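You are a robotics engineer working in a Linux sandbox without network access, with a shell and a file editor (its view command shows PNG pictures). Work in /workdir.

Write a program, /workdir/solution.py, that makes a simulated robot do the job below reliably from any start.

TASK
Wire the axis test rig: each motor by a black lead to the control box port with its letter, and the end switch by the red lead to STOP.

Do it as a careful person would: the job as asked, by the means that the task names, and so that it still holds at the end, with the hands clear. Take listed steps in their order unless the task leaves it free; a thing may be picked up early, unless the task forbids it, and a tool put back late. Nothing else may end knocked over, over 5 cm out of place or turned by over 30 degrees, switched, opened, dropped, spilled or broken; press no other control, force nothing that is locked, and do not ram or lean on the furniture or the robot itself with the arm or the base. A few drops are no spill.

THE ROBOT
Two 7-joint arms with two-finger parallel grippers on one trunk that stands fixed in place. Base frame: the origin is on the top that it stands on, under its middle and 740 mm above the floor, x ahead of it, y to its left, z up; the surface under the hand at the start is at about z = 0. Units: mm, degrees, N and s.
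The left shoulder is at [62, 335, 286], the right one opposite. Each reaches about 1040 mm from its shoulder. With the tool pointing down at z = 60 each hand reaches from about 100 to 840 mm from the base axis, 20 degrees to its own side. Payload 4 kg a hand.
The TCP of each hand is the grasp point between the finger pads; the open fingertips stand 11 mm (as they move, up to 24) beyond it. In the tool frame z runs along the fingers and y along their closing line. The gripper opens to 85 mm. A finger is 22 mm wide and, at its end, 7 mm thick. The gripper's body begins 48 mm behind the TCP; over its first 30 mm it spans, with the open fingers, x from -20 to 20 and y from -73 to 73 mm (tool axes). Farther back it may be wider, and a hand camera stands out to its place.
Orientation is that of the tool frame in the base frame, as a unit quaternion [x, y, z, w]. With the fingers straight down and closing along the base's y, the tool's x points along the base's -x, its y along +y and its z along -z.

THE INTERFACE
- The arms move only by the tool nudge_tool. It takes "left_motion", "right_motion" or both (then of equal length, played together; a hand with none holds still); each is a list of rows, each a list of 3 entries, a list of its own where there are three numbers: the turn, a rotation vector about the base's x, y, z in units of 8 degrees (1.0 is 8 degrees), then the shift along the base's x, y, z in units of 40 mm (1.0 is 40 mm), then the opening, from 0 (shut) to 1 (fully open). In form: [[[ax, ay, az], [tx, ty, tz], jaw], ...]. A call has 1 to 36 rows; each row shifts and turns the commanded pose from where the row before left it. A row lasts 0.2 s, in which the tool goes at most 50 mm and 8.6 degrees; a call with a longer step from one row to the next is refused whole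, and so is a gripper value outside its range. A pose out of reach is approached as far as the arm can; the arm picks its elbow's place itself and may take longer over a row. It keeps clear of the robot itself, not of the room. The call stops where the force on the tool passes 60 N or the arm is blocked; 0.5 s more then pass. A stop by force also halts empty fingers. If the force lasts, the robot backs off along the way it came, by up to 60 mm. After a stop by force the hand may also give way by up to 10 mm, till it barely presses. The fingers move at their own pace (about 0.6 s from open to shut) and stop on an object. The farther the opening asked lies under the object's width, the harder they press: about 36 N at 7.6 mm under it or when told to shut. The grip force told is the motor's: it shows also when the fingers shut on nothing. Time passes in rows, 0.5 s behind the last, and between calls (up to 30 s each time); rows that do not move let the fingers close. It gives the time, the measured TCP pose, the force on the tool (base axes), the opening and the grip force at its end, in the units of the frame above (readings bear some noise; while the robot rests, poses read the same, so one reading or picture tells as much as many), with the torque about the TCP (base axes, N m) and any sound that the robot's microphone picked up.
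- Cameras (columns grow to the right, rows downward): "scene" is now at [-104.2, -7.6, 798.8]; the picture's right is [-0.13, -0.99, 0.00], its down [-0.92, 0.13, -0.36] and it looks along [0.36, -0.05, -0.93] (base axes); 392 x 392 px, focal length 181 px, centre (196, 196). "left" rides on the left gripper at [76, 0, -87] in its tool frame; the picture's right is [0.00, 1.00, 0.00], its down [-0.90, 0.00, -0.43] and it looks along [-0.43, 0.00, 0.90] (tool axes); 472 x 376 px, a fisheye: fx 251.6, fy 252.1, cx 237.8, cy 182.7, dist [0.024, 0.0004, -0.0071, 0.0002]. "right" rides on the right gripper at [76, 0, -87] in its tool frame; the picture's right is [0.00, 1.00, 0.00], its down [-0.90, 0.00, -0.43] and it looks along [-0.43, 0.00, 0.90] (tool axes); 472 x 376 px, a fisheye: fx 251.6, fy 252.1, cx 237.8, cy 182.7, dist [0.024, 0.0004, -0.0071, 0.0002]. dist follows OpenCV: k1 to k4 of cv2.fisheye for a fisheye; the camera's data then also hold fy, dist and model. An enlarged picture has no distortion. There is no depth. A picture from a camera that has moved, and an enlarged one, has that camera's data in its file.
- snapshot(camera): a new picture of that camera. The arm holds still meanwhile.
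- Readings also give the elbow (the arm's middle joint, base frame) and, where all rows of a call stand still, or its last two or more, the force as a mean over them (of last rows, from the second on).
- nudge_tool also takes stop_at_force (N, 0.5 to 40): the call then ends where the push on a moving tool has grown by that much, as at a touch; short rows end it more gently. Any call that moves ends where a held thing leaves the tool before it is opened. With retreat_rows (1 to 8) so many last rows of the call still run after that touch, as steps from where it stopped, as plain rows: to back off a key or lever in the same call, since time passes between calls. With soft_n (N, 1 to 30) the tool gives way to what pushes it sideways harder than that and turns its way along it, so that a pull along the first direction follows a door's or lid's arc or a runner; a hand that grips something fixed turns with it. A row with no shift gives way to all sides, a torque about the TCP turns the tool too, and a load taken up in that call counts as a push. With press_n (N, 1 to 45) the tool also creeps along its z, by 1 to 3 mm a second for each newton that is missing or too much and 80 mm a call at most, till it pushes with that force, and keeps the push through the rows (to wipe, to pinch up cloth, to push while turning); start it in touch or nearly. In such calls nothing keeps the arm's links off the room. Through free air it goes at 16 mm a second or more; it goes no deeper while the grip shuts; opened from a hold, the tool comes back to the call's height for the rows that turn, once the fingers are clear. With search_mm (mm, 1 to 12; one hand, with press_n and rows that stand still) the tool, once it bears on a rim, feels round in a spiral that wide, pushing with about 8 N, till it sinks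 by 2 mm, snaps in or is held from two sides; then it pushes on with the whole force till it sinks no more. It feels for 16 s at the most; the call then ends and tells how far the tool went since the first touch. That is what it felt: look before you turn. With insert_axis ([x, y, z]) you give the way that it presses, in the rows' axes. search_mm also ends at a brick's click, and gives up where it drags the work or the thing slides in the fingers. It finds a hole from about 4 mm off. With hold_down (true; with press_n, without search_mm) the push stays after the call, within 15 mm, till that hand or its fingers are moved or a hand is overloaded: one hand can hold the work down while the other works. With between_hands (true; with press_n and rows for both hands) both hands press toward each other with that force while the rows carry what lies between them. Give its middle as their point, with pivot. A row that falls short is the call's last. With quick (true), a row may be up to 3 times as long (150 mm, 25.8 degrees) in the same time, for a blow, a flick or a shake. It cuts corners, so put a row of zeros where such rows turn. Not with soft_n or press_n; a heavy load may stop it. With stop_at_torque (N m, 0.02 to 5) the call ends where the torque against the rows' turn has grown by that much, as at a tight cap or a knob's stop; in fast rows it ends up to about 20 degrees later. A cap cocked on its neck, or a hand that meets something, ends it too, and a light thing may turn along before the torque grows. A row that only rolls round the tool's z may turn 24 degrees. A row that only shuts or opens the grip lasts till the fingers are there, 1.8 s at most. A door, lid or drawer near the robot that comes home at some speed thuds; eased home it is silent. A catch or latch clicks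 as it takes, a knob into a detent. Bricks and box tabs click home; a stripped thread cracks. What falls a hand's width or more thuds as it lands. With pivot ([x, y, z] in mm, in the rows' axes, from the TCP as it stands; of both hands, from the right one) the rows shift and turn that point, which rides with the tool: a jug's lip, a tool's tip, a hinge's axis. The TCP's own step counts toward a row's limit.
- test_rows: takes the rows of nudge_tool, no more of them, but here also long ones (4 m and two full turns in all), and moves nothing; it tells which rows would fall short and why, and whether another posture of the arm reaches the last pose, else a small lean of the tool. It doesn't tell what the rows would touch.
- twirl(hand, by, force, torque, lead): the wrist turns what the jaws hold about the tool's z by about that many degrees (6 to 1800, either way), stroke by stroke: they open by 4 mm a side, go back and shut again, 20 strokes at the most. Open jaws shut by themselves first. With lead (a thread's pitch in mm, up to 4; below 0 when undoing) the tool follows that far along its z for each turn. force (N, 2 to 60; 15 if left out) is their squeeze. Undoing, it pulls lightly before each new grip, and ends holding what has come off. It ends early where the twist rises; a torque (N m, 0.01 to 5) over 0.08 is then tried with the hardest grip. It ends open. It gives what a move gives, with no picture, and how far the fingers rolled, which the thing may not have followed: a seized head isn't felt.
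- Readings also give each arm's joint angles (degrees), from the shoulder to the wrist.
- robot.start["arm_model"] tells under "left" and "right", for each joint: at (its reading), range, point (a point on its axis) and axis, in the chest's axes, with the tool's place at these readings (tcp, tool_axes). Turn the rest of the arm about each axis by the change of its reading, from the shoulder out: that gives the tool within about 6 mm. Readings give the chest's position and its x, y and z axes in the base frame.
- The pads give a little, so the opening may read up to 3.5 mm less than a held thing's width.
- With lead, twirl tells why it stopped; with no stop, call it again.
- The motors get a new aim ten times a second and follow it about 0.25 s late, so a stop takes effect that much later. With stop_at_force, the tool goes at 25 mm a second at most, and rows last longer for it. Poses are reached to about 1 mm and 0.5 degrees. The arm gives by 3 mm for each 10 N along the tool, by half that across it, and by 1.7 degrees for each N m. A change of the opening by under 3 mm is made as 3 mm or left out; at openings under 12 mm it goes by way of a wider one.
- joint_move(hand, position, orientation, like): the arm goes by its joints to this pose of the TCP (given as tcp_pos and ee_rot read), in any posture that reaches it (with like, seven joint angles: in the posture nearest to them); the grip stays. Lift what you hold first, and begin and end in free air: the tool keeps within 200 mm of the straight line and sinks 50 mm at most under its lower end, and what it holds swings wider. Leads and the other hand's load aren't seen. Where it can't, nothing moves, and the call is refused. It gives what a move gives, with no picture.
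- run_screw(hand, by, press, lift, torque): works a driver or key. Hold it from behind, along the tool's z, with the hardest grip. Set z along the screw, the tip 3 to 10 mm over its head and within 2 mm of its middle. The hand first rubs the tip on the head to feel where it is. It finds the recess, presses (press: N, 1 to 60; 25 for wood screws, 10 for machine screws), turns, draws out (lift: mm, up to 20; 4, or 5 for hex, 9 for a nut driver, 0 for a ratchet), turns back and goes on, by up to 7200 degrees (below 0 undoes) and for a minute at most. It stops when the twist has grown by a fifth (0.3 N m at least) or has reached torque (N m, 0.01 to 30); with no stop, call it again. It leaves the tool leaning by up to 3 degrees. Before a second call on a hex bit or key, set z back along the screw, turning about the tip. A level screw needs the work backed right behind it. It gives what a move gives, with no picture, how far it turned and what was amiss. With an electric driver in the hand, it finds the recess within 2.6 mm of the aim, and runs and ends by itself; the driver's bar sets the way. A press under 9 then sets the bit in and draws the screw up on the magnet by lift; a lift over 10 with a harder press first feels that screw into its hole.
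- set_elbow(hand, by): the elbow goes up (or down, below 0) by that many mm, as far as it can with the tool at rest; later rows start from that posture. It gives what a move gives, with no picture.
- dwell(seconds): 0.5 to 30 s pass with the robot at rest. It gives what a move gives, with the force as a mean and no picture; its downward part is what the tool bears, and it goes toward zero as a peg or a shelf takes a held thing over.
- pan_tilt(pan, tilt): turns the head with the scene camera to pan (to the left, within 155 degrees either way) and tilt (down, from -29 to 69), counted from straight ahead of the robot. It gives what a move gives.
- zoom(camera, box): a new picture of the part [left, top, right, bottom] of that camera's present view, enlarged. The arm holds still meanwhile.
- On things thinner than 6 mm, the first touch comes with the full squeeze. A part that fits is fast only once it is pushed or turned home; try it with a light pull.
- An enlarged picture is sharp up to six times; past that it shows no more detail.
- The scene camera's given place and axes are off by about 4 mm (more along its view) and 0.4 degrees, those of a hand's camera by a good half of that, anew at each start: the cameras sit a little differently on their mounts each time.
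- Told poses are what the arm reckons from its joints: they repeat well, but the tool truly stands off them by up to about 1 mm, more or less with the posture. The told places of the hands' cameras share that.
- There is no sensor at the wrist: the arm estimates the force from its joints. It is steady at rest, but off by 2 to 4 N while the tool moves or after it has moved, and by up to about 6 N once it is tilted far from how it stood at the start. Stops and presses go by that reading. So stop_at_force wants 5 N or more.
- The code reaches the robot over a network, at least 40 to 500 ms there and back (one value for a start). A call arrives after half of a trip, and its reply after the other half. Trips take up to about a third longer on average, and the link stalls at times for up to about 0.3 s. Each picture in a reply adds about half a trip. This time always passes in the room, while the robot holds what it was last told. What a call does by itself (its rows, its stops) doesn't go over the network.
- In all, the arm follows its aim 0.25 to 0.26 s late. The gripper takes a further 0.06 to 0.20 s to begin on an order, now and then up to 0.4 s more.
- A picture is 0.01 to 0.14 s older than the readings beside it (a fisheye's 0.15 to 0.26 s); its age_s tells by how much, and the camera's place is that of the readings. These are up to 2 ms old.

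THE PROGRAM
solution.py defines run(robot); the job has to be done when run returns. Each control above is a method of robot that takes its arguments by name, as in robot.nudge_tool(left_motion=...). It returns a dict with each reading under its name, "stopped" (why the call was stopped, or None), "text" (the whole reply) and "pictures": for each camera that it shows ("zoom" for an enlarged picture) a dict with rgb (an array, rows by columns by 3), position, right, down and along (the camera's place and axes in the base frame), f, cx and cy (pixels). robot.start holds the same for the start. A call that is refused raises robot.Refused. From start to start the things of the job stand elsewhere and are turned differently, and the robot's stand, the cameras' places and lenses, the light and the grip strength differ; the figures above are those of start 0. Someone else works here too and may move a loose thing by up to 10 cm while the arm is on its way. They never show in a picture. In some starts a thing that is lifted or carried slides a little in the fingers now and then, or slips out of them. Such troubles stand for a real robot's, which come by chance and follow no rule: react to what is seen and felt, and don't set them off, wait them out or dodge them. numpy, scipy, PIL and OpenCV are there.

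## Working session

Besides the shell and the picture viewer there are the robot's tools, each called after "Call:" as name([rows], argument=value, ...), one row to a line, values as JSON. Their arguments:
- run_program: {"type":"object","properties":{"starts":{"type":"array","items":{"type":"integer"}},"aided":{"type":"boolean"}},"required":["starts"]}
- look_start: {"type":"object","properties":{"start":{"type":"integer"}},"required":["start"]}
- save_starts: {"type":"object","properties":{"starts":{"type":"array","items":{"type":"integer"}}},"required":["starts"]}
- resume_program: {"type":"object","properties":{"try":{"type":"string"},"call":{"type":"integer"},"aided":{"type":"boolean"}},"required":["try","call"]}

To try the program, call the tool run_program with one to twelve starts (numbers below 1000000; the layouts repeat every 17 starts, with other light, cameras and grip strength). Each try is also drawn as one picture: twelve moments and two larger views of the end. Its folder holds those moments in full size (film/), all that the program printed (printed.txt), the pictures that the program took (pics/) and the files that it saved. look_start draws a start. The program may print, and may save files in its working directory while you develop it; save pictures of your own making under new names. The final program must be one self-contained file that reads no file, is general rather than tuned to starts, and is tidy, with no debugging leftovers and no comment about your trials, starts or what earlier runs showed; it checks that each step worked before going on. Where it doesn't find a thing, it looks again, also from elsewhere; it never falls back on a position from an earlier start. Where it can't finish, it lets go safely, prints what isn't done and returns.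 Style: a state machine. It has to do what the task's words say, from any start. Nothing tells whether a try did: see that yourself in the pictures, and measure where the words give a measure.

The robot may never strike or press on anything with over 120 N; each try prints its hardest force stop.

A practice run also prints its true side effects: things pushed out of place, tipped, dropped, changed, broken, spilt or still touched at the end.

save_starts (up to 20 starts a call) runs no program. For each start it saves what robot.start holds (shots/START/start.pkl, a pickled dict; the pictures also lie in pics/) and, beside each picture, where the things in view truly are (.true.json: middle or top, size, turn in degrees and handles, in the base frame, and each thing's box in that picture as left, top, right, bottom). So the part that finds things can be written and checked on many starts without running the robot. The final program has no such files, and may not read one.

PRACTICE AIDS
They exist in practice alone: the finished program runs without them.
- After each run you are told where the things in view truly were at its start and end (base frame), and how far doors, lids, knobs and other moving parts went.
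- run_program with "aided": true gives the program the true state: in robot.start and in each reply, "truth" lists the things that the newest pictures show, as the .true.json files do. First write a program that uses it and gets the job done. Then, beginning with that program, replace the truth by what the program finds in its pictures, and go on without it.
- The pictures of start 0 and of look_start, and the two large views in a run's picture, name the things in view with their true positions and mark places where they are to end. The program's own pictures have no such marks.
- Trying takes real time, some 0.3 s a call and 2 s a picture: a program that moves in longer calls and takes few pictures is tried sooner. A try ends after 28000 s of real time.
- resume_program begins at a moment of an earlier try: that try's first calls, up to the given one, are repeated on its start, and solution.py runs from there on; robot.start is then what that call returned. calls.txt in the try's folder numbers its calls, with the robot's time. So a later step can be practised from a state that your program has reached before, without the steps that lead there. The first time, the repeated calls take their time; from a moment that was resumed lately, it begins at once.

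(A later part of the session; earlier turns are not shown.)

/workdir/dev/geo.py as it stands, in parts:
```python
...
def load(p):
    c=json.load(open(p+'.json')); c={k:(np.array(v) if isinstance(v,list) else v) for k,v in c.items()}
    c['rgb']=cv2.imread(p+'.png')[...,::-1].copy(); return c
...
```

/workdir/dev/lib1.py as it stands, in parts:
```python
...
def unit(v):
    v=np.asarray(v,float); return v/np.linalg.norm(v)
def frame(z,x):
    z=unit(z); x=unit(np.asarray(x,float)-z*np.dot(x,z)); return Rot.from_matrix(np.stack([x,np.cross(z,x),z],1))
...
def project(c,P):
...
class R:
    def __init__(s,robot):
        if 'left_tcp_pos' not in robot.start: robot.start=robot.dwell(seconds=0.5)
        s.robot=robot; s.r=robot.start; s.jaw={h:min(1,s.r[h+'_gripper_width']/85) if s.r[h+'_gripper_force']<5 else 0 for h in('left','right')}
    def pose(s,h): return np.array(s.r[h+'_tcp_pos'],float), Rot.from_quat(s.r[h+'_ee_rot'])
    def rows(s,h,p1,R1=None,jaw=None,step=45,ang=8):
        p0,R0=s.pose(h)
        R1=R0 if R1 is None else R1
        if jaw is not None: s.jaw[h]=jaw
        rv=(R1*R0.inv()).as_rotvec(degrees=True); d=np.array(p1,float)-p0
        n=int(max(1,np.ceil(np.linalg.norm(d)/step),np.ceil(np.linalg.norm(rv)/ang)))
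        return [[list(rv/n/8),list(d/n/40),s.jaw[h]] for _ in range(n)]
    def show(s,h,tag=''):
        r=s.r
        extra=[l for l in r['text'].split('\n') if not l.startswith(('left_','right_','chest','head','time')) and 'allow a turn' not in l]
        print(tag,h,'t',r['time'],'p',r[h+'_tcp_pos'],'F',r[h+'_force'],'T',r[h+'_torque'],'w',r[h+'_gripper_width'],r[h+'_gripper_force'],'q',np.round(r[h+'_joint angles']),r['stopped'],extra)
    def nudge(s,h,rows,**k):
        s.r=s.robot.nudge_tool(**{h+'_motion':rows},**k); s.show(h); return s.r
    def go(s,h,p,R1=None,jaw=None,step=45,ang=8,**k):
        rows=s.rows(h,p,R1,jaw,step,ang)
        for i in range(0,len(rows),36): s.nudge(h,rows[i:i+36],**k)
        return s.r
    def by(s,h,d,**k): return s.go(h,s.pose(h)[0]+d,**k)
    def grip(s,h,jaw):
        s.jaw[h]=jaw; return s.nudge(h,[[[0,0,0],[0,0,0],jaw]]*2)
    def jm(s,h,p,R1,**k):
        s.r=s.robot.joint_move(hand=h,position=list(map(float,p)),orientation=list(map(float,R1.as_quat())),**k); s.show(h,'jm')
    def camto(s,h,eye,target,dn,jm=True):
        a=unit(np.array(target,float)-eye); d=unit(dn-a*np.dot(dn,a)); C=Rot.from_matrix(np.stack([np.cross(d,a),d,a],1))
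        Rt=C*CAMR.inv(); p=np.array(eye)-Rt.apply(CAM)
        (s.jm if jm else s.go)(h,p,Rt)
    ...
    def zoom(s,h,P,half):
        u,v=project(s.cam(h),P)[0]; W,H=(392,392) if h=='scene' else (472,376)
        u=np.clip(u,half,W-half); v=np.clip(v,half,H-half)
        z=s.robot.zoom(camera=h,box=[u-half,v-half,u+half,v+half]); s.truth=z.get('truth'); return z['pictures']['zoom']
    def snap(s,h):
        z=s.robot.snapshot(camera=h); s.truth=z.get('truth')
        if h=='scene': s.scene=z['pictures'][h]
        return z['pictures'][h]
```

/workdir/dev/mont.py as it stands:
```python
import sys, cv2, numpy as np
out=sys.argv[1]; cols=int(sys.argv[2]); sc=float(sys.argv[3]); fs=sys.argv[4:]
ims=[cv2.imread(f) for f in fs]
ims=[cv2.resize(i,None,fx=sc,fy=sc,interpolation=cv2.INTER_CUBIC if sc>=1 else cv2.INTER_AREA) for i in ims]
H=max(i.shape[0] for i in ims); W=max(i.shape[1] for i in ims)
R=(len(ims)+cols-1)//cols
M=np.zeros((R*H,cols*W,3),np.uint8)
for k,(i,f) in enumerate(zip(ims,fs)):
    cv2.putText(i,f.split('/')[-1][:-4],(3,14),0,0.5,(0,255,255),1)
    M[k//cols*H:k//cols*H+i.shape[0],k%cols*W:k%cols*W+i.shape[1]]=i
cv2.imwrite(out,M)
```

View /workdir/dev/a.png

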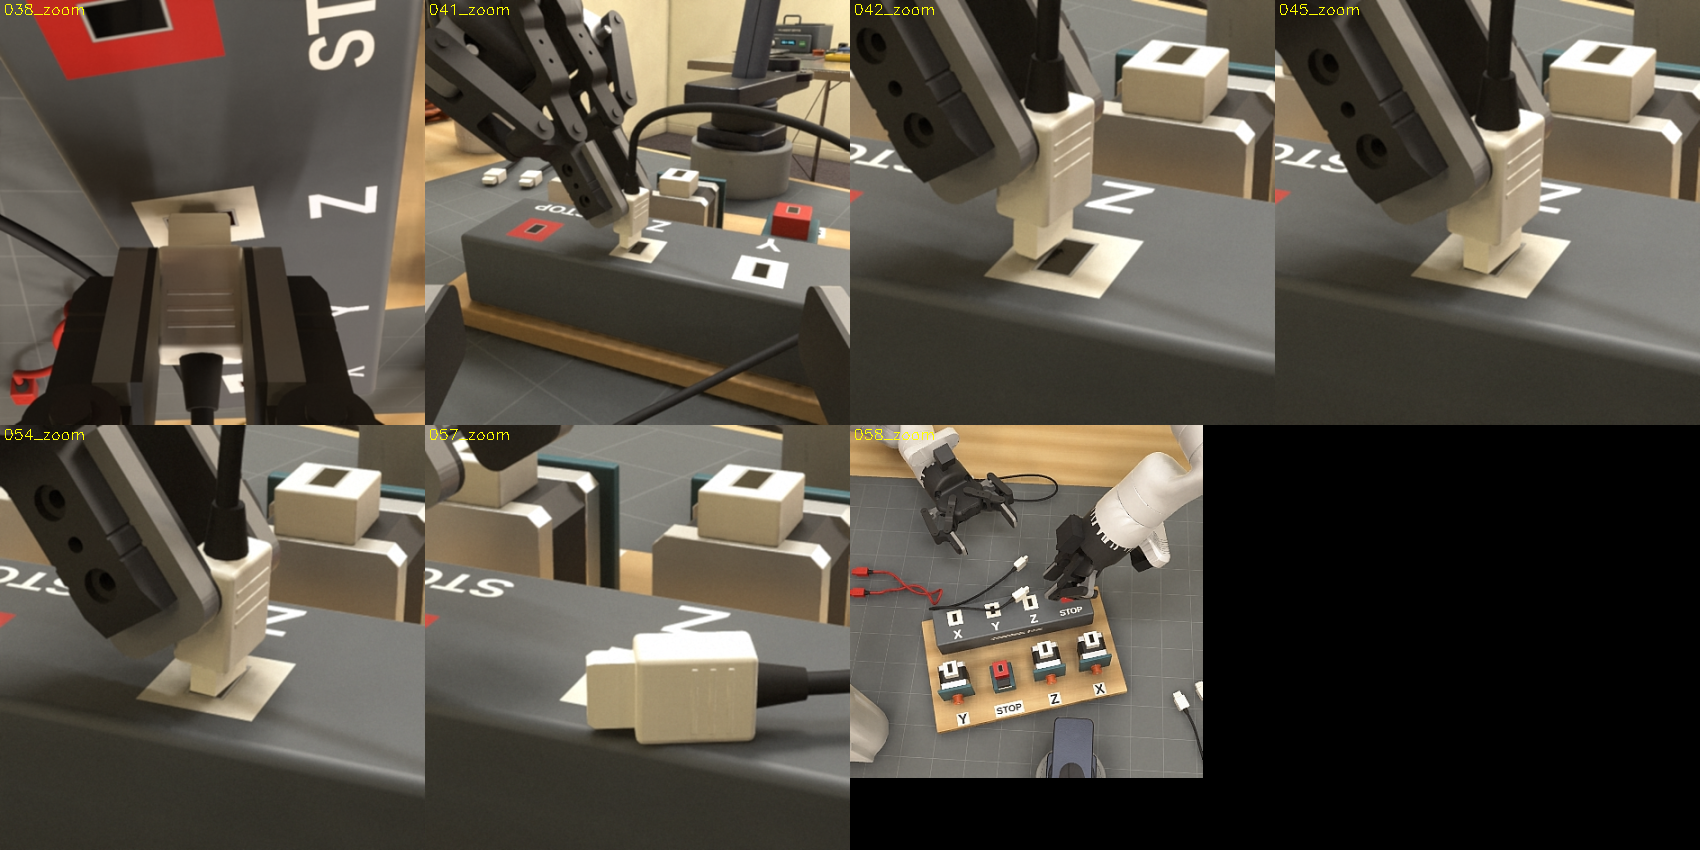

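```bash
cd /workdir; python3 - <<'E'
s=open('dev/lib1.py').read()
s=s.replace("        s.robot=robot; s.r=robot.start;","        s.robot=robot; s.r=robot.start; s.cmd={h:s.pose(h) for h in ('left','right')};")
s=s.replace("        p0,R0=s.pose(h)\n","        p0,R0=s.cmd[h]\n")
s=s.replace("s.r=s.robot.nudge_tool(**{h+'_motion':rows},**k); s.show(h); return s.r","""s.r=s.robot.nudge_tool(**{h+'_motion':rows},**k); s.show(h)
        p,Q=s.cmd[h]
        for a,t,_ in rows: p=p+40*np.array(t); Q=Rot.from_rotvec(8*np.array(a),degrees=True)*Q
        s.cmd[h]=s.pose(h) if s.r['stopped'] or 'press_n' in k else (p,Q)
        return s.r""")
s=s.replace("s.show(h,'jm')","s.show(h,'jm'); s.cmd[h]=(np.array(p,float),R1)")
s=s.replace("s.go(h,s.pose(h)[0]+d,**k)","s.go(h,s.cmd[h][0]+d,**k)")
open('dev/lib1.py','w').write(s)
E
cat dev/lib1.py > solution.py; cat >> solution.py <<'E'
def run(robot):
    b=R(robot); b.scene=robot.start['pictures']['scene']
    a=unit([0.03,1,0])
    front=np.array([418,219,5.5])+a*10.5
    Rg=frame(-Z,a)
    p=front+5*a; p[2]=25
    b.jm('left',p+Z*60,Rg)
    b.grip('left',0.33)
    b.zoom('left',front,70)
    b.go('left',p,Rg,step=10,stop_at_force=8)
    b.grip('left',0)
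    Ft=b.pose('left')[1].inv().apply(front-b.pose('left')[0]); Ft[1]=0; print(Ft)
    b.zoom('left',front,70)
    b.by('left',[0,0,60],step=20)
    H=np.array([420,80,200.])
    Rp=frame([0,-1,-1],[0,1,-1])
    b.go('left',H-Rp.apply(Ft),Rp)
    a=Rp.apply([1,0,0]); Ri=frame(a,Z)
    pi=H-a*(8.5+23.5)
    b.jm('right',pi-a*60,Ri)
    b.grip('right',0.45)
    b.zoom('right',H,70)
    b.zoom('left',H,70)
    b.zoom('scene',H,40)
    b.go('right',pi,Ri,step=10,stop_at_force=8)
    b.zoom('right',H,70)
    b.zoom('scene',H,33)
    b.grip('right',0)
    b.zoom('left',H,70)
    b.grip('left',0.4)
    b.by('left',Rp.apply([20,0,-40]))
    b.zoom('left',H,70)
    b.zoom('right',H,70)
    print([t for t in b.truth if 'plug' in t['name']][:2])
E
```

```text
(no output)
```

Call:
run_program(starts=[16], aided=true)

```text
start 16: the program ran to its end; ended at 40 s after 22 calls; force stops 0; side effects: rig lead x a is still touched; picture: runs/008_start16/film.png
truly, at the start (base frame, mm): black motor lead middle [439.0, 124.0, 6.0]; motor plug middle [418.0, 219.0, 6.0], turned 45.0 degrees; motor plug middle [457.0, 221.0, 6.0], turned 46.0 degrees; black motor lead middle [530.0, 118.0, 5.0]; motor plug middle [500.0, 210.0, 6.0], turned 52.0 degrees; motor plug middle [540.0, 216.0, 6.0], turned 56.0 degrees; black motor lead middle [56.0, -228.0, 4.0]; motor plug middle [132.0, -168.0, 6.0], turned -17.0 degrees; motor plug middle [151.0, -204.0, 6.0], turned -11.0 degrees; red switch lead middle [307.0, 287.0, 10.0]; switch plug middle [296.0, 375.0, 6.0], turned -176.0 degrees; switch plug middle [337.0, 376.0, 6.0], turned 0.0 degrees; orange t-shirt middle [245.0, -393.0, 30.0], its own corners (two of the hem, then the upper outer ends)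 [[266.0, -316.0, 2.0], [216.0, -382.0, 5.0], [159.0, -381.0, 1.0], [334.0, -338.0, 1.0]], the middle of its top edge [220.0, -491.0, 9.0], 18% lying open; axis test rig middle [195.0, 88.0, 34.0], turned -74.0 degrees
truly, at the end (base frame, mm): black motor lead middle [417.0, -44.0, 164.0]; motor plug middle [421.0, 73.0, 207.0], turned -90.0 degrees; motor plug middle [463.0, -78.0, 18.0], turned 163.0 degrees; black motor lead middle [530.0, 118.0, 5.0]; motor plug middle [500.0, 210.0, 6.0], turned 52.0 degrees; motor plug middle [540.0, 216.0, 6.0], turned 56.0 degrees; black motor lead middle [56.0, -228.0, 4.0]; motor plug middle [132.0, -168.0, 6.0], turned -17.0 degrees; motor plug middle [151.0, -204.0, 6.0], turned -11.0 degrees; red switch lead middle [307.0, 287.0, 10.0]; switch plug middle [296.0, 375.0, 6.0], turned -176.0 degrees; switch plug middle [337.0, 376.0, 6.0], turned 0.0 degrees; axis test rig middle [195.0, 88.0, 34.0], turned -74.0 degrees
jm left t 11.7 p [418.7, 234.3, 84.7] F [-0.2, -0.9, -0.8] T [0.09, -0.18, 0.07] w 85.3 0.1 q [ 46.  33.  44. 120. -36.  41. -67.] None []
 left t 13.3 p [418.6, 234.4, 84.6] F [-0.3, -1.0, -0.8] T [0.1, -0.18, 0.06] w 27.9 0.1 q [ 46.  33.  44. 120. -36.  41. -67.] None []
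 left t 17.0 p [418.0, 234.3, 25.0] F [0.0, -0.5, 1.2] T [0.07, -0.09, 0.07] w 27.5 0.0 q [ 40.  40.  35. 122. -45.  32. -59.] None []
 left t 18.6 p [418.1, 234.3, 25.2] F [0.1, -0.4, 1.5] T [0.06, -0.11, 0.07] w 16.3 45.1 q [ 40.  40.  35. 122. -45.  32. -59.] None []
[-4.77  0.   19.71]
 left t 20.7 p [418.2, 235.0, 85.3] F [-0.7, 0.9, -1.1] T [-0.14, -0.2, -0.07] w 16.3 44.3 q [ 47.  34.  45. 120. -37.  41. -66.] None []
 left t 23.4 p [419.7, 97.2, 210.0] F [-2.4, 0.0, -3.2] T [-0.51, -0.45, 0.17] w 16.3 44.8 q [ 24.  24.  29. 119. -66.  66. -43.] None []
jm right t 27.0 p [419.7, 14.8, 265.1] F [-0.4, -0.7, 0.6] T [0.06, 0.14, 0.02] w 85.3 0.0 q [-14.  26. -45. 109. -38.  37.  93.] None []
 right t 28.8 p [419.9, 15.3, 265.0] F [0.2, -0.5, 0.5] T [0.07, 0.18, 0.04] w 38.8 0.1 q [-14.  26. -45. 109. -38.  37.  92.] None []
 right t 33.4 p [420.1, 57.4, 222.2] F [-0.4, -0.8, 0.9] T [-0.05, -0.06, 0.05] w 38.8 0.1 q [ -6.  33. -44. 110. -38.  27.  92.] None []
 right t 35.8 p [419.5, 57.2, 222.7] F [-2.2, -1.6, 0.7] T [0.16, 0.04, 0.15] w 16.0 44.2 q [ -6.  33. -44. 110. -38.  27.  92.] None []
 left t 38.4 p [420.5, 97.1, 210.3] F [-2.5, -0.8, -2.6] T [-0.52, -0.45, 0.17] w 33.7 0.0 q [ 24.  24.  29. 119. -66.  66. -43.] None []
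 left t 39.4 p [420.2, 139.1, 224.7] F [-1.8, -2.0, -1.9] T [-0.23, -0.44, 0.16] w 34.0 0.0 q [ 20.  23.  33. 118. -61.  71. -42.] None []
[{'name': 'motor plug', 'centre': [421.0, 73.0, 207.0], 'size': [11.0, 16.0, 37.0], 'yaw': -90.0, 'tilt': 46, 'foot_top_z': [190.0, 224.0]}, {'name': 'motor plug', 'centre': [463.0, -78.0, 18.0], 'size': [11.0, 16.0, 37.0], 'yaw': 163.0, 'tilt': 19, 'foot_top_z': [-1.0, 38.0]}]
```

```bash
cd /workdir; P=runs/008_start16/pics; python3 dev/mont.py dev/a.png 4 0.9 $(ls $P/*.png | tail -10)
```

```text
(no output)
```

View /workdir/dev/a.png

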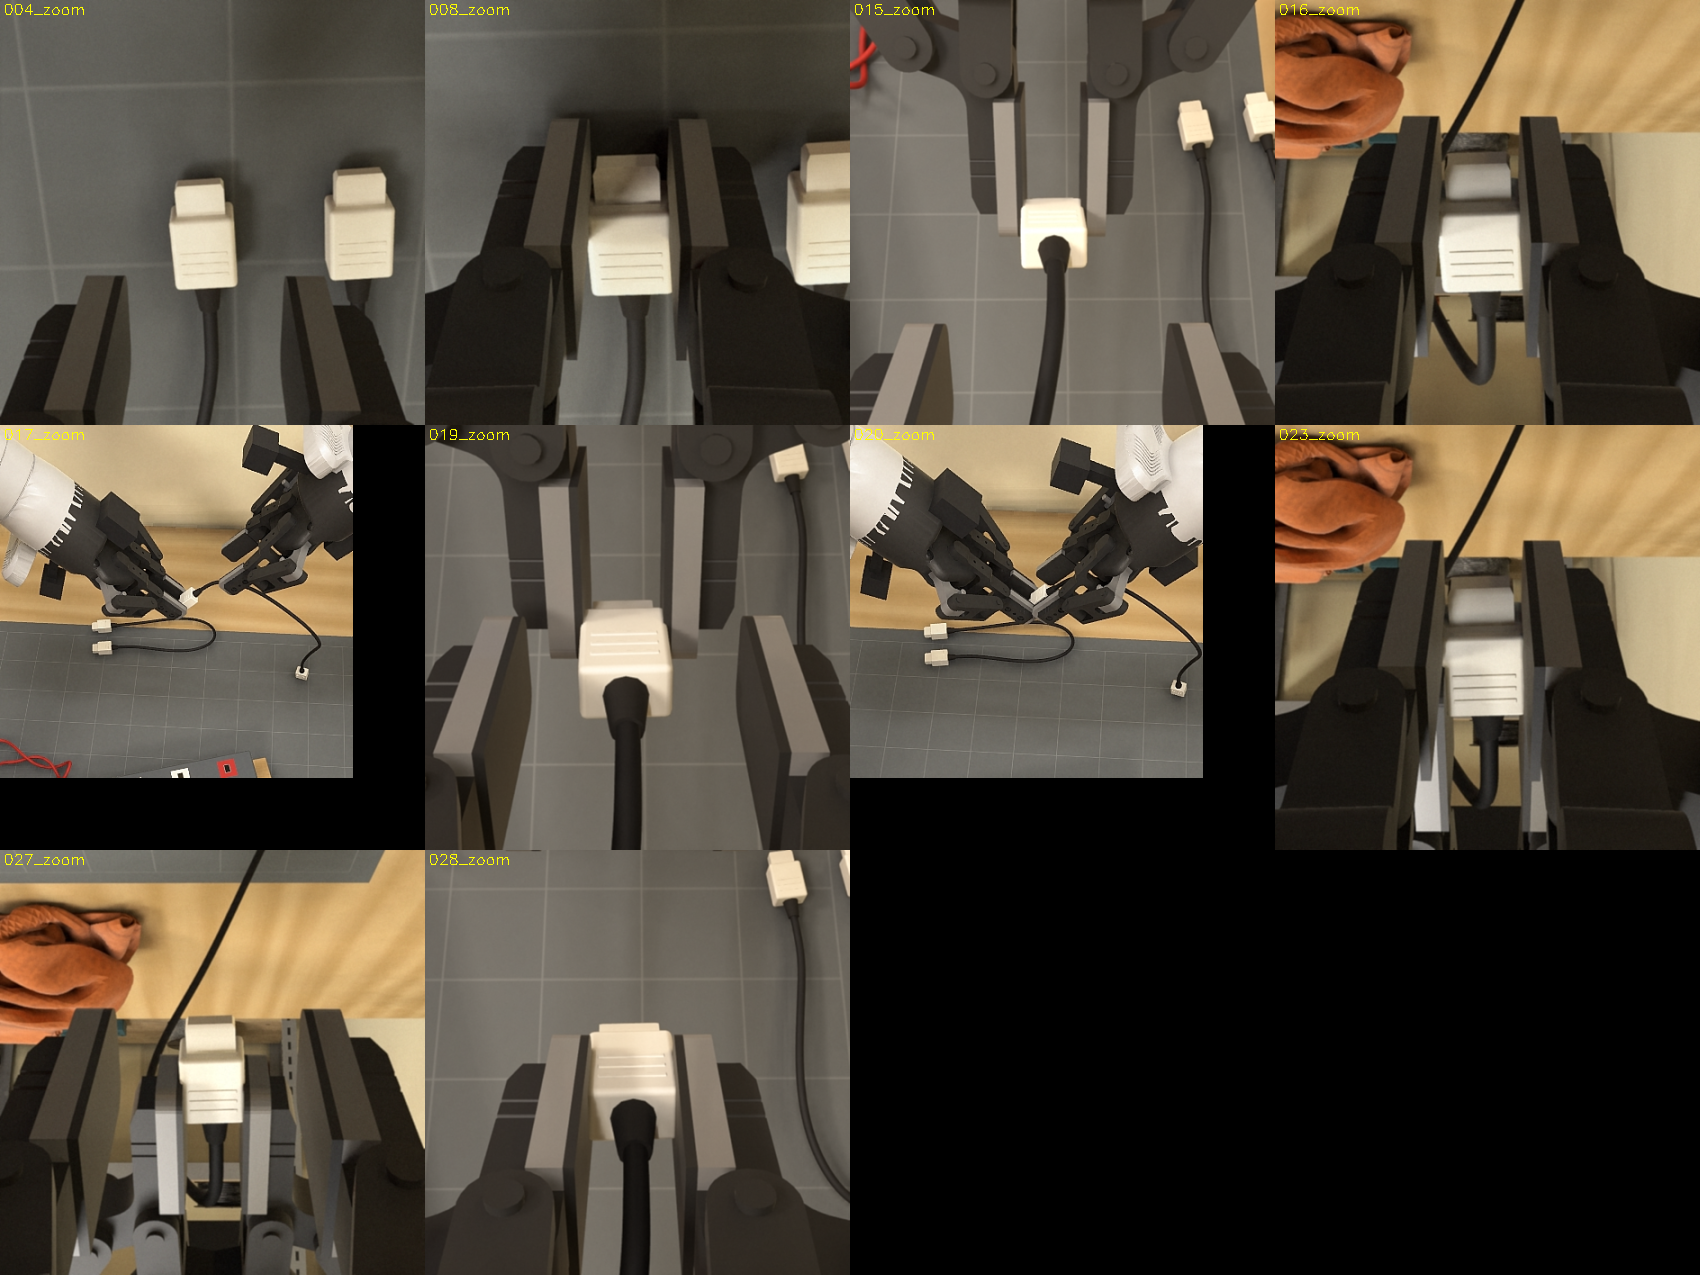

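```bash
cd /workdir; cat dev/lib1.py > solution.py; cat >> solution.py <<'E'
def run(robot):
    b=R(robot); b.snap('scene')
    u=np.array([0.276,-0.961,0]); v=np.cross(Z,u)
    Rin=frame(-Z,-u)
    S=np.array([268.4,76,55.7])
    b.by('left',[0,100,50])
    p=S+32*Z
    b.go('right',[450,100,130],Rin)
    b.go('right',p+Z*30)
    b.go('right',p+Z*12)
    b.zoom('right',S,70)
    b.camto('left',S+v*170+Z*110-u*130,S+20*Z,-Z)
    b.zoom('left',S+10*Z,40)
    b.go('right',p,step=4,stop_at_force=6)
    b.zoom('left',S+10*Z,40)
    b.nudge('right',[[[0,0,0],[0,0,0],0]]*6,press_n=10,search_mm=4)
    b.zoom('left',S+10*Z,40)
    for f in (15,20,25,30,35,40):
        b.nudge('right',[[[0,0,0],[0,0,0],0]]*6,press_n=f)
    b.zoom('left',S+10*Z,40)
    for k in range(3):
        b.by('right',[0,0,2],step=1,stop_at_force=40)
        b.r=robot.dwell(seconds=0.5); b.show('right')
        if b.r['right_force'][2]<0: break
    b.grip('right',0.33)
    b.by('right',[0,0,60])
    b.zoom('left',S+10*Z,40)
    b.zoom('right',S,70)
    b.zoom('scene',S,50)
    print([t for t in b.truth if 'plug' in t['name']][:2])
E
```

```text
(no output)
```

Call:
resume_program(try="008_start16", call=20, aided=true)

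```text
start 16: the program ran to its end; ended at 101 s after 30 calls; force stops 0; side effects: none; picture: runs/009_start16/film.png
truly, at the start (base frame, mm): black motor lead middle [439.0, 124.0, 6.0]; motor plug middle [418.0, 219.0, 6.0], turned 45.0 degrees; motor plug middle [457.0, 221.0, 6.0], turned 46.0 degrees; black motor lead middle [530.0, 118.0, 5.0]; motor plug middle [500.0, 210.0, 6.0], turned 52.0 degrees; motor plug middle [540.0, 216.0, 6.0], turned 56.0 degrees; black motor lead middle [56.0, -228.0, 4.0]; motor plug middle [132.0, -168.0, 6.0], turned -17.0 degrees; motor plug middle [151.0, -204.0, 6.0], turned -11.0 degrees; red switch lead middle [307.0, 287.0, 10.0]; switch plug middle [296.0, 375.0, 6.0], turned -176.0 degrees; switch plug middle [337.0, 376.0, 6.0], turned 0.0 degrees; orange t-shirt middle [245.0, -393.0, 30.0], its own corners (two of the hem, then the upper outer ends) [[266.0, -316.0, 2.0], [216.0, -382.0, 5.0], [159.0, -381.0, 1.0], [334.0, -338.0, 1.0]], the middle of its top edge [220.0, -491.0, 9.0], 18% lying open; axis test rig middle [195.0, 88.0, 34.0], turned -74.0 degrees
truly, at the end (base frame, mm): black motor lead middle [308.0, -11.0, 85.0]; motor plug middle [269.0, 78.0, 67.0], turned -74.0 degrees; motor plug middle [430.0, -33.0, 9.0], turned 176.0 degrees; black motor lead middle [530.0, 118.0, 5.0]; motor plug middle [500.0, 210.0, 6.0], turned 52.0 degrees; motor plug middle [540.0, 216.0, 6.0], turned 56.0 degrees; black motor lead middle [56.0, -228.0, 4.0]; motor plug middle [132.0, -168.0, 6.0], turned -17.0 degrees; motor plug middle [151.0, -204.0, 6.0], turned -11.0 degrees; red switch lead middle [307.0, 287.0, 10.0]; switch plug middle [296.0, 375.0, 6.0], turned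 -176.0 degrees; switch plug middle [337.0, 376.0, 6.0], turned 0.0 degrees; axis test rig middle [195.0, 88.0, 34.0], turned -74.0 degrees; yellow towel middle [247.0, 606.0, 19.0], its own corners [[304.0, 553.0, 1.0], [344.0, 627.0, 1.0], [125.0, 639.0, 1.0], [177.0, 476.0, 1.0]], 27% lying open
ed by as much as was asked; the commanded pose now lies on the row's line, as far along as the tool got"]
 right t 76.0 p [268.2, 76.1, 94.6] F [-0.3, -1.7, 9.3] T [0.04, 0.4, 0.0] w 16.0 44.6 q [ 57.  35.  -8. 102.   6.  43.  38.] None ['the right tool went since the first touch: [-0.4, -0.4, -0.6]']
 right t 78.4 p [268.5, 76.4, 93.7] F [-1.5, -3.8, 14.9] T [-0.02, 0.37, 0.0] w 16.0 45.1 q [ 57.  35.  -8. 102.   6.  43.  38.] None []
 right t 80.5 p [268.5, 76.5, 92.6] F [-2.1, -4.9, 19.6] T [0.01, 0.39, -0.01] w 16.0 45.2 q [ 57.  35.  -8. 102.   6.  43.  38.] None []
 right t 82.5 p [268.3, 76.3, 88.5] F [-3.2, -6.2, 21.4] T [0.16, 0.08, 0.04] w 16.0 44.9 q [ 58.  36.  -8. 102.   6.  42.  38.] None ['heard: snap']
 right t 84.5 p [268.2, 76.4, 88.5] F [-4.5, -8.4, 29.7] T [0.02, 0.08, 0.04] w 16.0 44.8 q [ 58.  36.  -8. 102.   7.  43.  38.] None []
 right t 86.5 p [268.1, 76.8, 88.2] F [-5.4, -9.2, 34.9] T [-0.04, 0.14, 0.02] w 16.0 44.9 q [ 58.  36.  -8. 102.   6.  43.  38.] None []
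 right t 88.5 p [268.1, 76.8, 88.0] F [-5.7, -9.4, 39.0] T [0.03, 0.18, 0.02] w 16.0 45.2 q [ 57.  36.  -8. 102.   6.  42.  38.] None []
 right t 90.2 p [268.1, 76.8, 88.0] F [-5.1, -7.9, 35.0] T [0.05, 0.16, 0.02] w 16.0 45.1 q [ 57.  36.  -8. 102.   7.  42.  38.] None []
 right t 91.5 p [268.1, 76.8, 88.0] F [-4.9, -7.9, 35.0] T [0.05, 0.19, 0.02] w 16.0 44.4 q [ 57.  36.  -8. 102.   7.  42.  38.] None []
 right t 92.7 p [268.1, 76.8, 88.0] F [-4.5, -7.0, 30.9] T [0.1, 0.15, 0.02] w 16.0 45.5 q [ 57.  36.  -8. 102.   7.  42.  38.] None []
 right t 94.0 p [268.1, 76.8, 88.0] F [-4.7, -7.0, 31.1] T [0.1, 0.11, 0.04] w 16.0 45.1 q [ 57.  36.  -8. 102.   7.  42.  38.] None []
 right t 95.2 p [268.1, 76.8, 88.0] F [-3.9, -5.9, 27.1] T [0.15, 0.13, 0.03] w 16.0 44.8 q [ 57.  36.  -8. 102.   7.  42.  38.] None []
 right t 96.5 p [268.1, 76.8, 88.0] F [-4.1, -6.0, 27.1] T [0.17, 0.11, 0.02] w 16.0 44.5 q [ 57.  36.  -8. 102.   7.  42.  38.] None []
 right t 98.4 p [268.0, 76.9, 88.2] F [-0.9, -0.4, 0.9] T [0.2, 0.01, 0.04] w 27.5 0.1 q [ 57.  36.  -8. 102.   7.  42.  38.] None []
 right t 99.8 p [267.7, 77.4, 136.1] F [-1.3, -0.6, -0.7] T [0.11, -0.03, -0.19] w 27.5 0.0 q [56. 31. -9. 99.  6. 50. 38.] None []
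[{'name': 'motor plug', 'centre': [269.0, 78.0, 67.0], 'size': [11.0, 16.0, 37.0], 'yaw': -74.0, 'tilt': 0, 'foot_top_z': [48.0, 85.0]}, {'name': 'motor plug', 'centre': [430.0, -33.0, 9.0], 'size': [11.0, 16.0, 37.0], 'yaw': 176.0, 'tilt': 66, 'foot_top_z': [-3.0, 22.0]}]
```

```bash
cd /workdir; P=runs/009_start16/pics; python3 dev/mont.py dev/a.png 4 0.9 $(ls $P/*.png | tail -8)
```

```text
(no output)
```

View /workdir/dev/a.png

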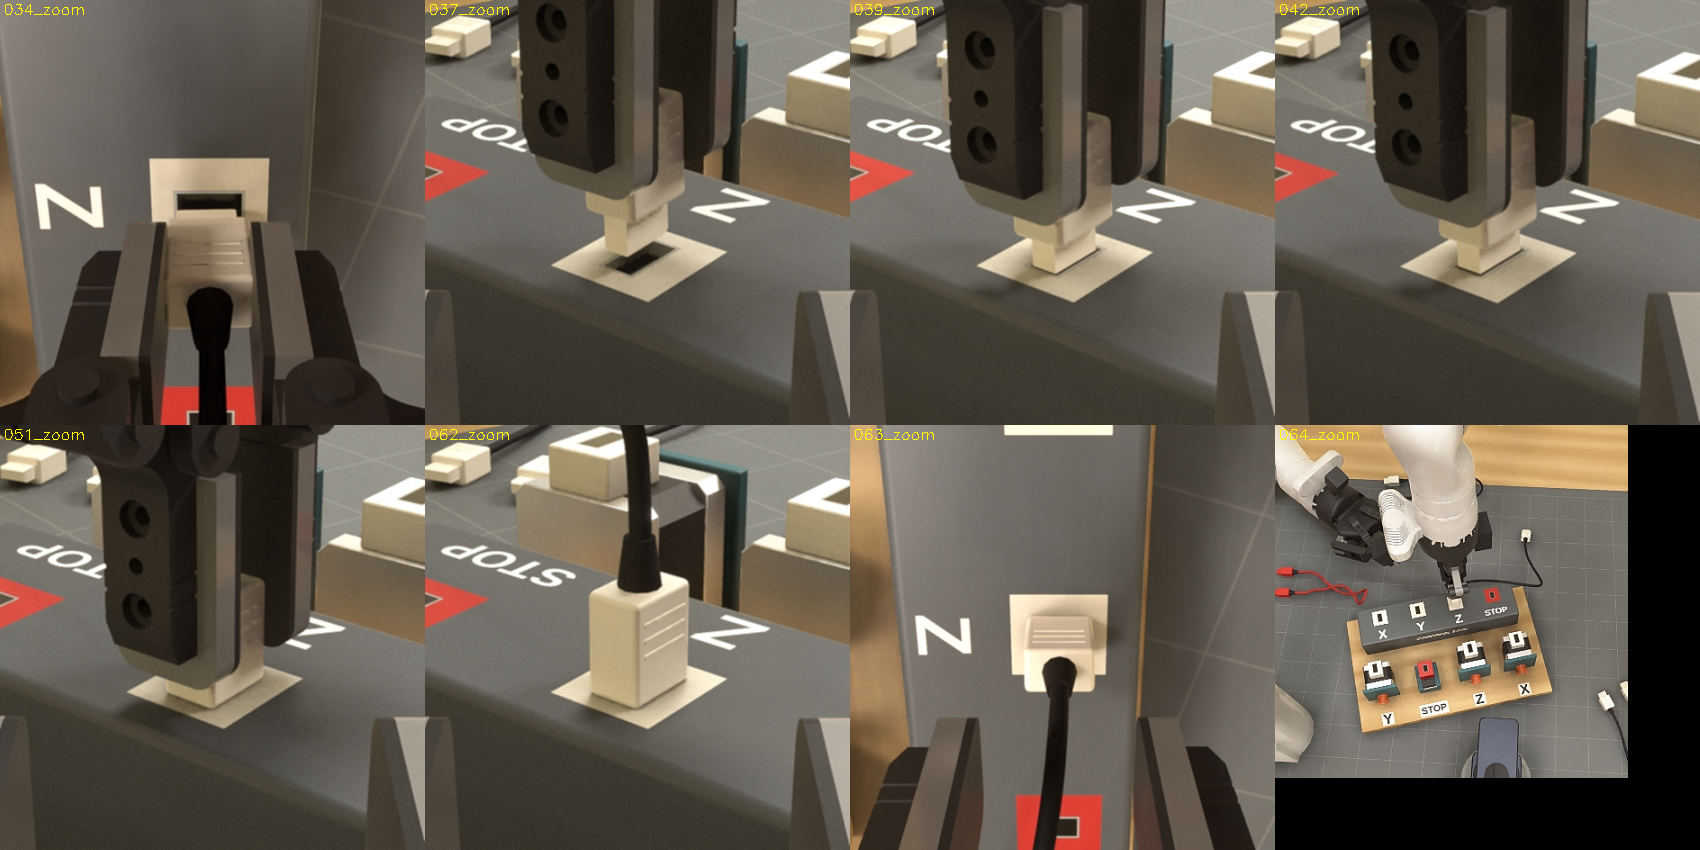

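```bash
cd /workdir; cut -c1-400 runs/009_start16/printed.txt | head -9; tail -32 runs/009_start16/calls.txt | tr '\n' ';'; cat dev/lib1.py > solution.py; cat >> solution.py <<'E'
def run(robot):
    b=R(robot)
    b.nudge('right',[[[0,0,0],[0,0,0],0]]*8,press_n=35)
    print(b.r['text'])
    b.r=robot.dwell(seconds=1); b.show('right')
    b.nudge('right',[[[0,0,0],[0,0,0],0]]*1)
    for k in range(6):
        b.nudge('right',[[[0,0,0],[0,0,3/40],0]]*1)
        if b.r['right_force'][2]<-8: break
    b.grip('right',0.33)
    b.r=robot.dwell(seconds=1); b.show('right')
    b.nudge('right',[[[0,0,0],[0,0,1],0.33]]*1)
    b.r=robot.dwell(seconds=1); b.show('right')
    for i in range(3):
        t=robot.test_rows(right_motion=[[[0,0,45*(i-1)],[0,0,0],0.33]] if i!=1 else [[[0,0,0],[-6,-4,0],0.33],[[0,0,0],[0,-8,0],0.33]]); print({k:v for k,v in t.items() if k!='truth'})
E
```

```text
 left t 41.3 p [420.0, 240.0, 274.7] F [-1.6, -1.2, -2.4] T [-0.37, -0.47, 0.05] w 33.7 0.1 q [  9.  20.  37. 110. -50.  85. -41.] None []
 right t 43.3 p [450.2, 100.1, 130.3] F [-0.7, -1.0, 1.7] T [0.08, -0.02, 0.09] w 16.0 44.6 q [44. 46. -7. 71.  5. 63. 55.] None []
 right t 45.1 p [267.9, 75.4, 117.7] F [0.9, -0.9, 0.1] T [0.34, 0.18, 0.06] w 16.0 44.9 q [ 58.  33.  -6. 101.   5.  47.  39.] None []
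 right t 46.2 p [268.6, 75.4, 99.8] F [-0.5, -2.8, 2.6] T [0.45, 0.0, 0.1] w 16.0 45.0 q [ 58.  34.  -6. 102.   5.  44.  39.] None []
jm left t 56.0 p [342.5, 175.5, 93.7] F [-2.9, -1.7, -2.0] T [-0.9, -0.05, 0.15] w 34.0 0.0 q [-44.  95. -55.  90.  -4.  80. 126.] None []
 right t 58.1 p [268.8, 76.7, 95.0] F [0.4, -1.1, 2.0] T [0.25, 0.05, 0.08] w 16.0 45.2 q [ 58.  35.  -6. 102.   5.  44.  39.] stopped in row 3 (right hand): the force on the tool changed by as much as was asked; the commanded pose now lies on the row's line, as far along as the tool got ["stopped in row 3 (right hand): the force on the tool changed by as much as was asked; the commanded pose now 
 right t 76.0 p [268.2, 76.1, 94.6] F [-0.3, -1.7, 9.3] T [0.04, 0.4, 0.0] w 16.0 44.6 q [ 57.  35.  -8. 102.   6.  43.  38.] None ['the right tool went since the first touch: [-0.4, -0.4, -0.6]']
 right t 78.4 p [268.5, 76.4, 93.7] F [-1.5, -3.8, 14.9] T [-0.02, 0.37, 0.0] w 16.0 45.1 q [ 57.  35.  -8. 102.   6.  43.  38.] None []
 right t 80.5 p [268.5, 76.5, 92.6] F [-2.1, -4.9, 19.6] T [0.01, 0.39, -0.01] w 16.0 45.2 q [ 57.  35.  -8. 102.   6.  43.  38.] None []
19 38.4 s nudge_tool;20 39.4 s nudge_tool;21 39.7 s snapshot;22 41.3 s nudge_tool;23 43.3 s nudge_tool;24 45.1 s nudge_tool;25 46.2 s nudge_tool;26 46.5 s zoom;27 56.0 s joint_move;28 56.4 s zoom;29 58.1 s nudge_tool;30 58.4 s zoom;31 76.0 s nudge_tool;32 76.3 s zoom;33 78.4 s nudge_tool;34 80.5 s nudge_tool;35 82.5 s nudge_tool;36 84.5 s nudge_tool;37 86.5 s nudge_tool;38 88.5 s nudge_tool;39 88.8 s zoom;40 90.2 s nudge_tool;41 91.5 s dwell;42 92.7 s nudge_tool;43 94.0 s dwell;44 95.2 s nudge_tool;45 96.5 s dwell;46 98.4 s nudge_tool;47 99.8 s nudge_tool;48 100.1 s zoom;49 100.5 s zoom;50 101.0 s zoom;
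```

Call:
resume_program(try="009_start16", call=29)

```text
start 16: the program ran to its end; ended at 77 s after 16 calls; force stops 0; side effects: none; picture: runs/010_start16/film.png
truly, at the start (base frame, mm): black motor lead middle [439.0, 124.0, 6.0]; motor plug middle [418.0, 219.0, 6.0], turned 45.0 degrees; motor plug middle [457.0, 221.0, 6.0], turned 46.0 degrees; black motor lead middle [530.0, 118.0, 5.0]; motor plug middle [500.0, 210.0, 6.0], turned 52.0 degrees; motor plug middle [540.0, 216.0, 6.0], turned 56.0 degrees; black motor lead middle [56.0, -228.0, 4.0]; motor plug middle [132.0, -168.0, 6.0], turned -17.0 degrees; motor plug middle [151.0, -204.0, 6.0], turned -11.0 degrees; red switch lead middle [307.0, 287.0, 10.0]; switch plug middle [296.0, 375.0, 6.0], turned -176.0 degrees; switch plug middle [337.0, 376.0, 6.0], turned 0.0 degrees; orange t-shirt middle [245.0, -393.0, 30.0], its own corners (two of the hem, then the upper outer ends) [[266.0, -316.0, 2.0], [216.0, -382.0, 5.0], [159.0, -381.0, 1.0], [334.0, -338.0, 1.0]], the middle of its top edge [220.0, -491.0, 9.0], 18% lying open; axis test rig middle [195.0, 88.0, 34.0], turned -74.0 degrees
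truly, at the end (base frame, mm): black motor lead middle [309.0, -10.0, 87.0]; motor plug middle [269.0, 78.0, 67.0], turned -74.0 degrees; motor plug middle [430.0, -33.0, 9.0], turned 175.0 degrees; black motor lead middle [530.0, 118.0, 5.0]; black motor lead middle [56.0, -228.0, 4.0]; motor plug middle [132.0, -168.0, 6.0], turned -17.0 degrees; motor plug middle [151.0, -204.0, 6.0], turned -11.0 degrees; red switch lead middle [307.0, 287.0, 10.0]; axis test rig middle [195.0, 88.0, 34.0], turned -74.0 degrees; yellow towel middle [247.0, 606.0, 19.0], its own corners [[304.0, 553.0, 1.0], [344.0, 627.0, 1.0], [125.0, 639.0, 1.0], [177.0, 476.0, 1.0]], 27% lying open
8.0, 77.1, 88.1] F [-3.3, -4.7, 27.5] T [0.05, 0.13, 0.19] w 16.0 44.7 q [ 58.  36.  -7. 102.   6.  42.  38.] None []
 right t 65.3 p [268.0, 77.1, 88.1] F [-2.5, -3.2, 21.4] T [0.13, 0.1, 0.19] w 16.0 44.6 q [ 58.  36.  -7. 102.   6.  42.  38.] None []
 right t 66.3 p [268.0, 77.1, 88.1] F [-1.5, -1.6, 15.2] T [0.2, 0.08, 0.19] w 16.0 44.7 q [ 58.  36.  -7. 102.   6.  42.  38.] None []
 right t 67.4 p [268.1, 77.0, 88.1] F [-0.7, 0.1, 9.2] T [0.27, 0.05, 0.19] w 16.0 44.5 q [ 58.  36.  -7. 102.   6.  42.  38.] None []
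 right t 68.4 p [268.1, 77.0, 88.2] F [0.1, 1.8, 3.1] T [0.35, 0.02, 0.19] w 16.0 45.0 q [ 58.  36.  -7. 102.   6.  42.  38.] None []
 right t 69.4 p [268.1, 77.0, 88.2] F [1.0, 3.4, 1.0] T [0.45, -0.01, 0.19] w 16.0 44.4 q [ 58.  36.  -7. 102.   6.  42.  38.] None []
 right t 71.4 p [268.0, 76.9, 88.1] F [0.3, 0.3, 1.3] T [0.14, 0.06, 0.16] w 27.5 0.1 q [ 58.  36.  -7. 102.   6.  42.  38.] None []
 right t 73.2 p [268.0, 76.9, 88.1] F [0.4, 0.2, 1.0] T [0.14, 0.1, 0.17] w 27.5 0.1 q [ 58.  36.  -7. 102.   6.  42.  38.] None []
 right t 74.4 p [268.9, 75.7, 130.0] F [-0.4, -0.4, -1.1] T [0.18, 0.07, -0.12] w 27.5 0.1 q [ 57.  32.  -8. 100.   5.  49.  39.] None []
 right t 76.2 p [268.6, 75.6, 129.6] F [-0.3, -0.6, -0.7] T [0.2, 0.1, -0.1] w 27.5 0.0 q [ 57.  32.  -8. 100.   5.  49.  39.] None []
{'stopped': None, 'text': "right hand would fall short: row 1 (row 1: the arm would meet the robot's body; short by 0.0 mm and 92.0 degrees; another posture of the arm reaches the last pose)", 'right hand would fall short': "row 1 (row 1: the arm would meet the robot's body; short by 0.0 mm and 92.0 degrees; another posture of the arm reaches the last pose)", 'pictures': {}}
{'stopped': None, 'text': 'right hand would fall short: row 2 (row 2: joint 4 at its end (1 is at the shoulder); short by 256.0 mm and 0.0 degrees; no clear posture reaches the last pose from here)', 'right hand would fall short': 'row 2 (row 2: joint 4 at its end (1 is at the shoulder); short by 256.0 mm and 0.0 degrees; no clear posture reaches the last pose from here)', 'pictures': {}}
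{'stopped': None, 'text': 'right hand would fall short: row 1 (row 1: joint 6, 7 at its end (1 is at the shoulder); short by 1.0 mm and 162.0 degrees; another posture of the arm reaches the last pose)', 'right hand would fall short': 'row 1 (row 1: joint 6, 7 at its end (1 is at the shoulder); short by 1.0 mm and 162.0 degrees; another posture of the arm reaches the last pose)', 'pictures': {}}
```

```bash
cd /workdir/dev; cat > t3.py <<'E'
import pickle, numpy as np, cv2
from lib1 import *
ims=[]
for s in range(17):
    d=pickle.load(open(f'../shots/{s}/start.pkl','rb'))
    for h in ('left','right'):
        c=d['pictures'][h]; p=np.array(d[h+'_tcp_pos']); R_=Rot.from_quat(d[h+'_ee_rot'])
        print(s,h,R_.inv().apply(c['position']-p),R_.inv().apply(c['along'])*100,c['f'],c['cx'],c['cy'],c['dist'],d[h+'_gripper_width']) if s<4 else 0
        if s<6:
            ys,zs=np.meshgrid(np.arange(-70,70,0.25),np.arange(30,-40,-0.25))
            P=np.stack([np.full(ys.shape,11.),ys,zs],-1).reshape(-1,3)
            uv=project(c,R_.apply(P)+p).reshape(*ys.shape,2).astype(np.float32)
            im=cv2.remap(c['rgb'],uv[...,0]-.5,uv[...,1]-.5,cv2.INTER_CUBIC)
            im=(255*(im/255.)**0.6).astype(np.uint8)
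            for y in (-42.5,42.5): cv2.line(im,(int((y+70)*4),0),(int((y+70)*4),280),(255,0,0),1)
            for z in (11,-26.5): cv2.line(im,(0,int((30-z)*4)),(560,int((30-z)*4)),(255,0,0),1)
            ims.append(im)
cv2.imwrite('a.png',np.vstack([np.hstack(ims[i:i+3]) for i in range(0,12,3)])[...,::-1])
E
python3 t3.py
```

```text
0 left [ 74.9  -1.3 -87. ] [-43.09   0.07  90.24] 251.6 237.8 182.7 [ 0.02  0.   -0.01  0.  ] 85.3
0 right [ 75.17  -0.53 -86.05] [-43.06   0.    90.25] 251.6 237.8 182.7 [ 0.02  0.   -0.01  0.  ] 85.3
1 left [ 76.63   1.2  -87.05] [-43.12  -0.21  90.23] 251.6 237.8 182.7 [ 0.02  0.   -0.01  0.  ] 85.3
1 right [ 76.6   0.7 -86.1] [-43.12  -0.08  90.22] 251.6 237.8 182.7 [ 0.02  0.   -0.01  0.  ] 85.3
2 left [ 76.9  -0.6 -86.9] [-43.03   0.02  90.27] 251.6 237.8 182.7 [ 0.02  0.   -0.01  0.  ] 85.1
2 right [ 76.46  -0.72 -86.41] [-42.91  -0.04  90.32] 251.6 237.8 182.7 [ 0.02  0.   -0.01  0.  ] 85.1
3 left [ 74.4   -1.15 -87.2 ] [-43.1    0.15  90.23] 251.6 237.8 182.7 [ 0.02  0.   -0.01  0.  ] 85.2
3 right [ 75.13  -0.5  -86.15] [-43.02   0.05  90.28] 251.6 237.8 182.7 [ 0.02  0.   -0.01  0.  ] 85.2
```

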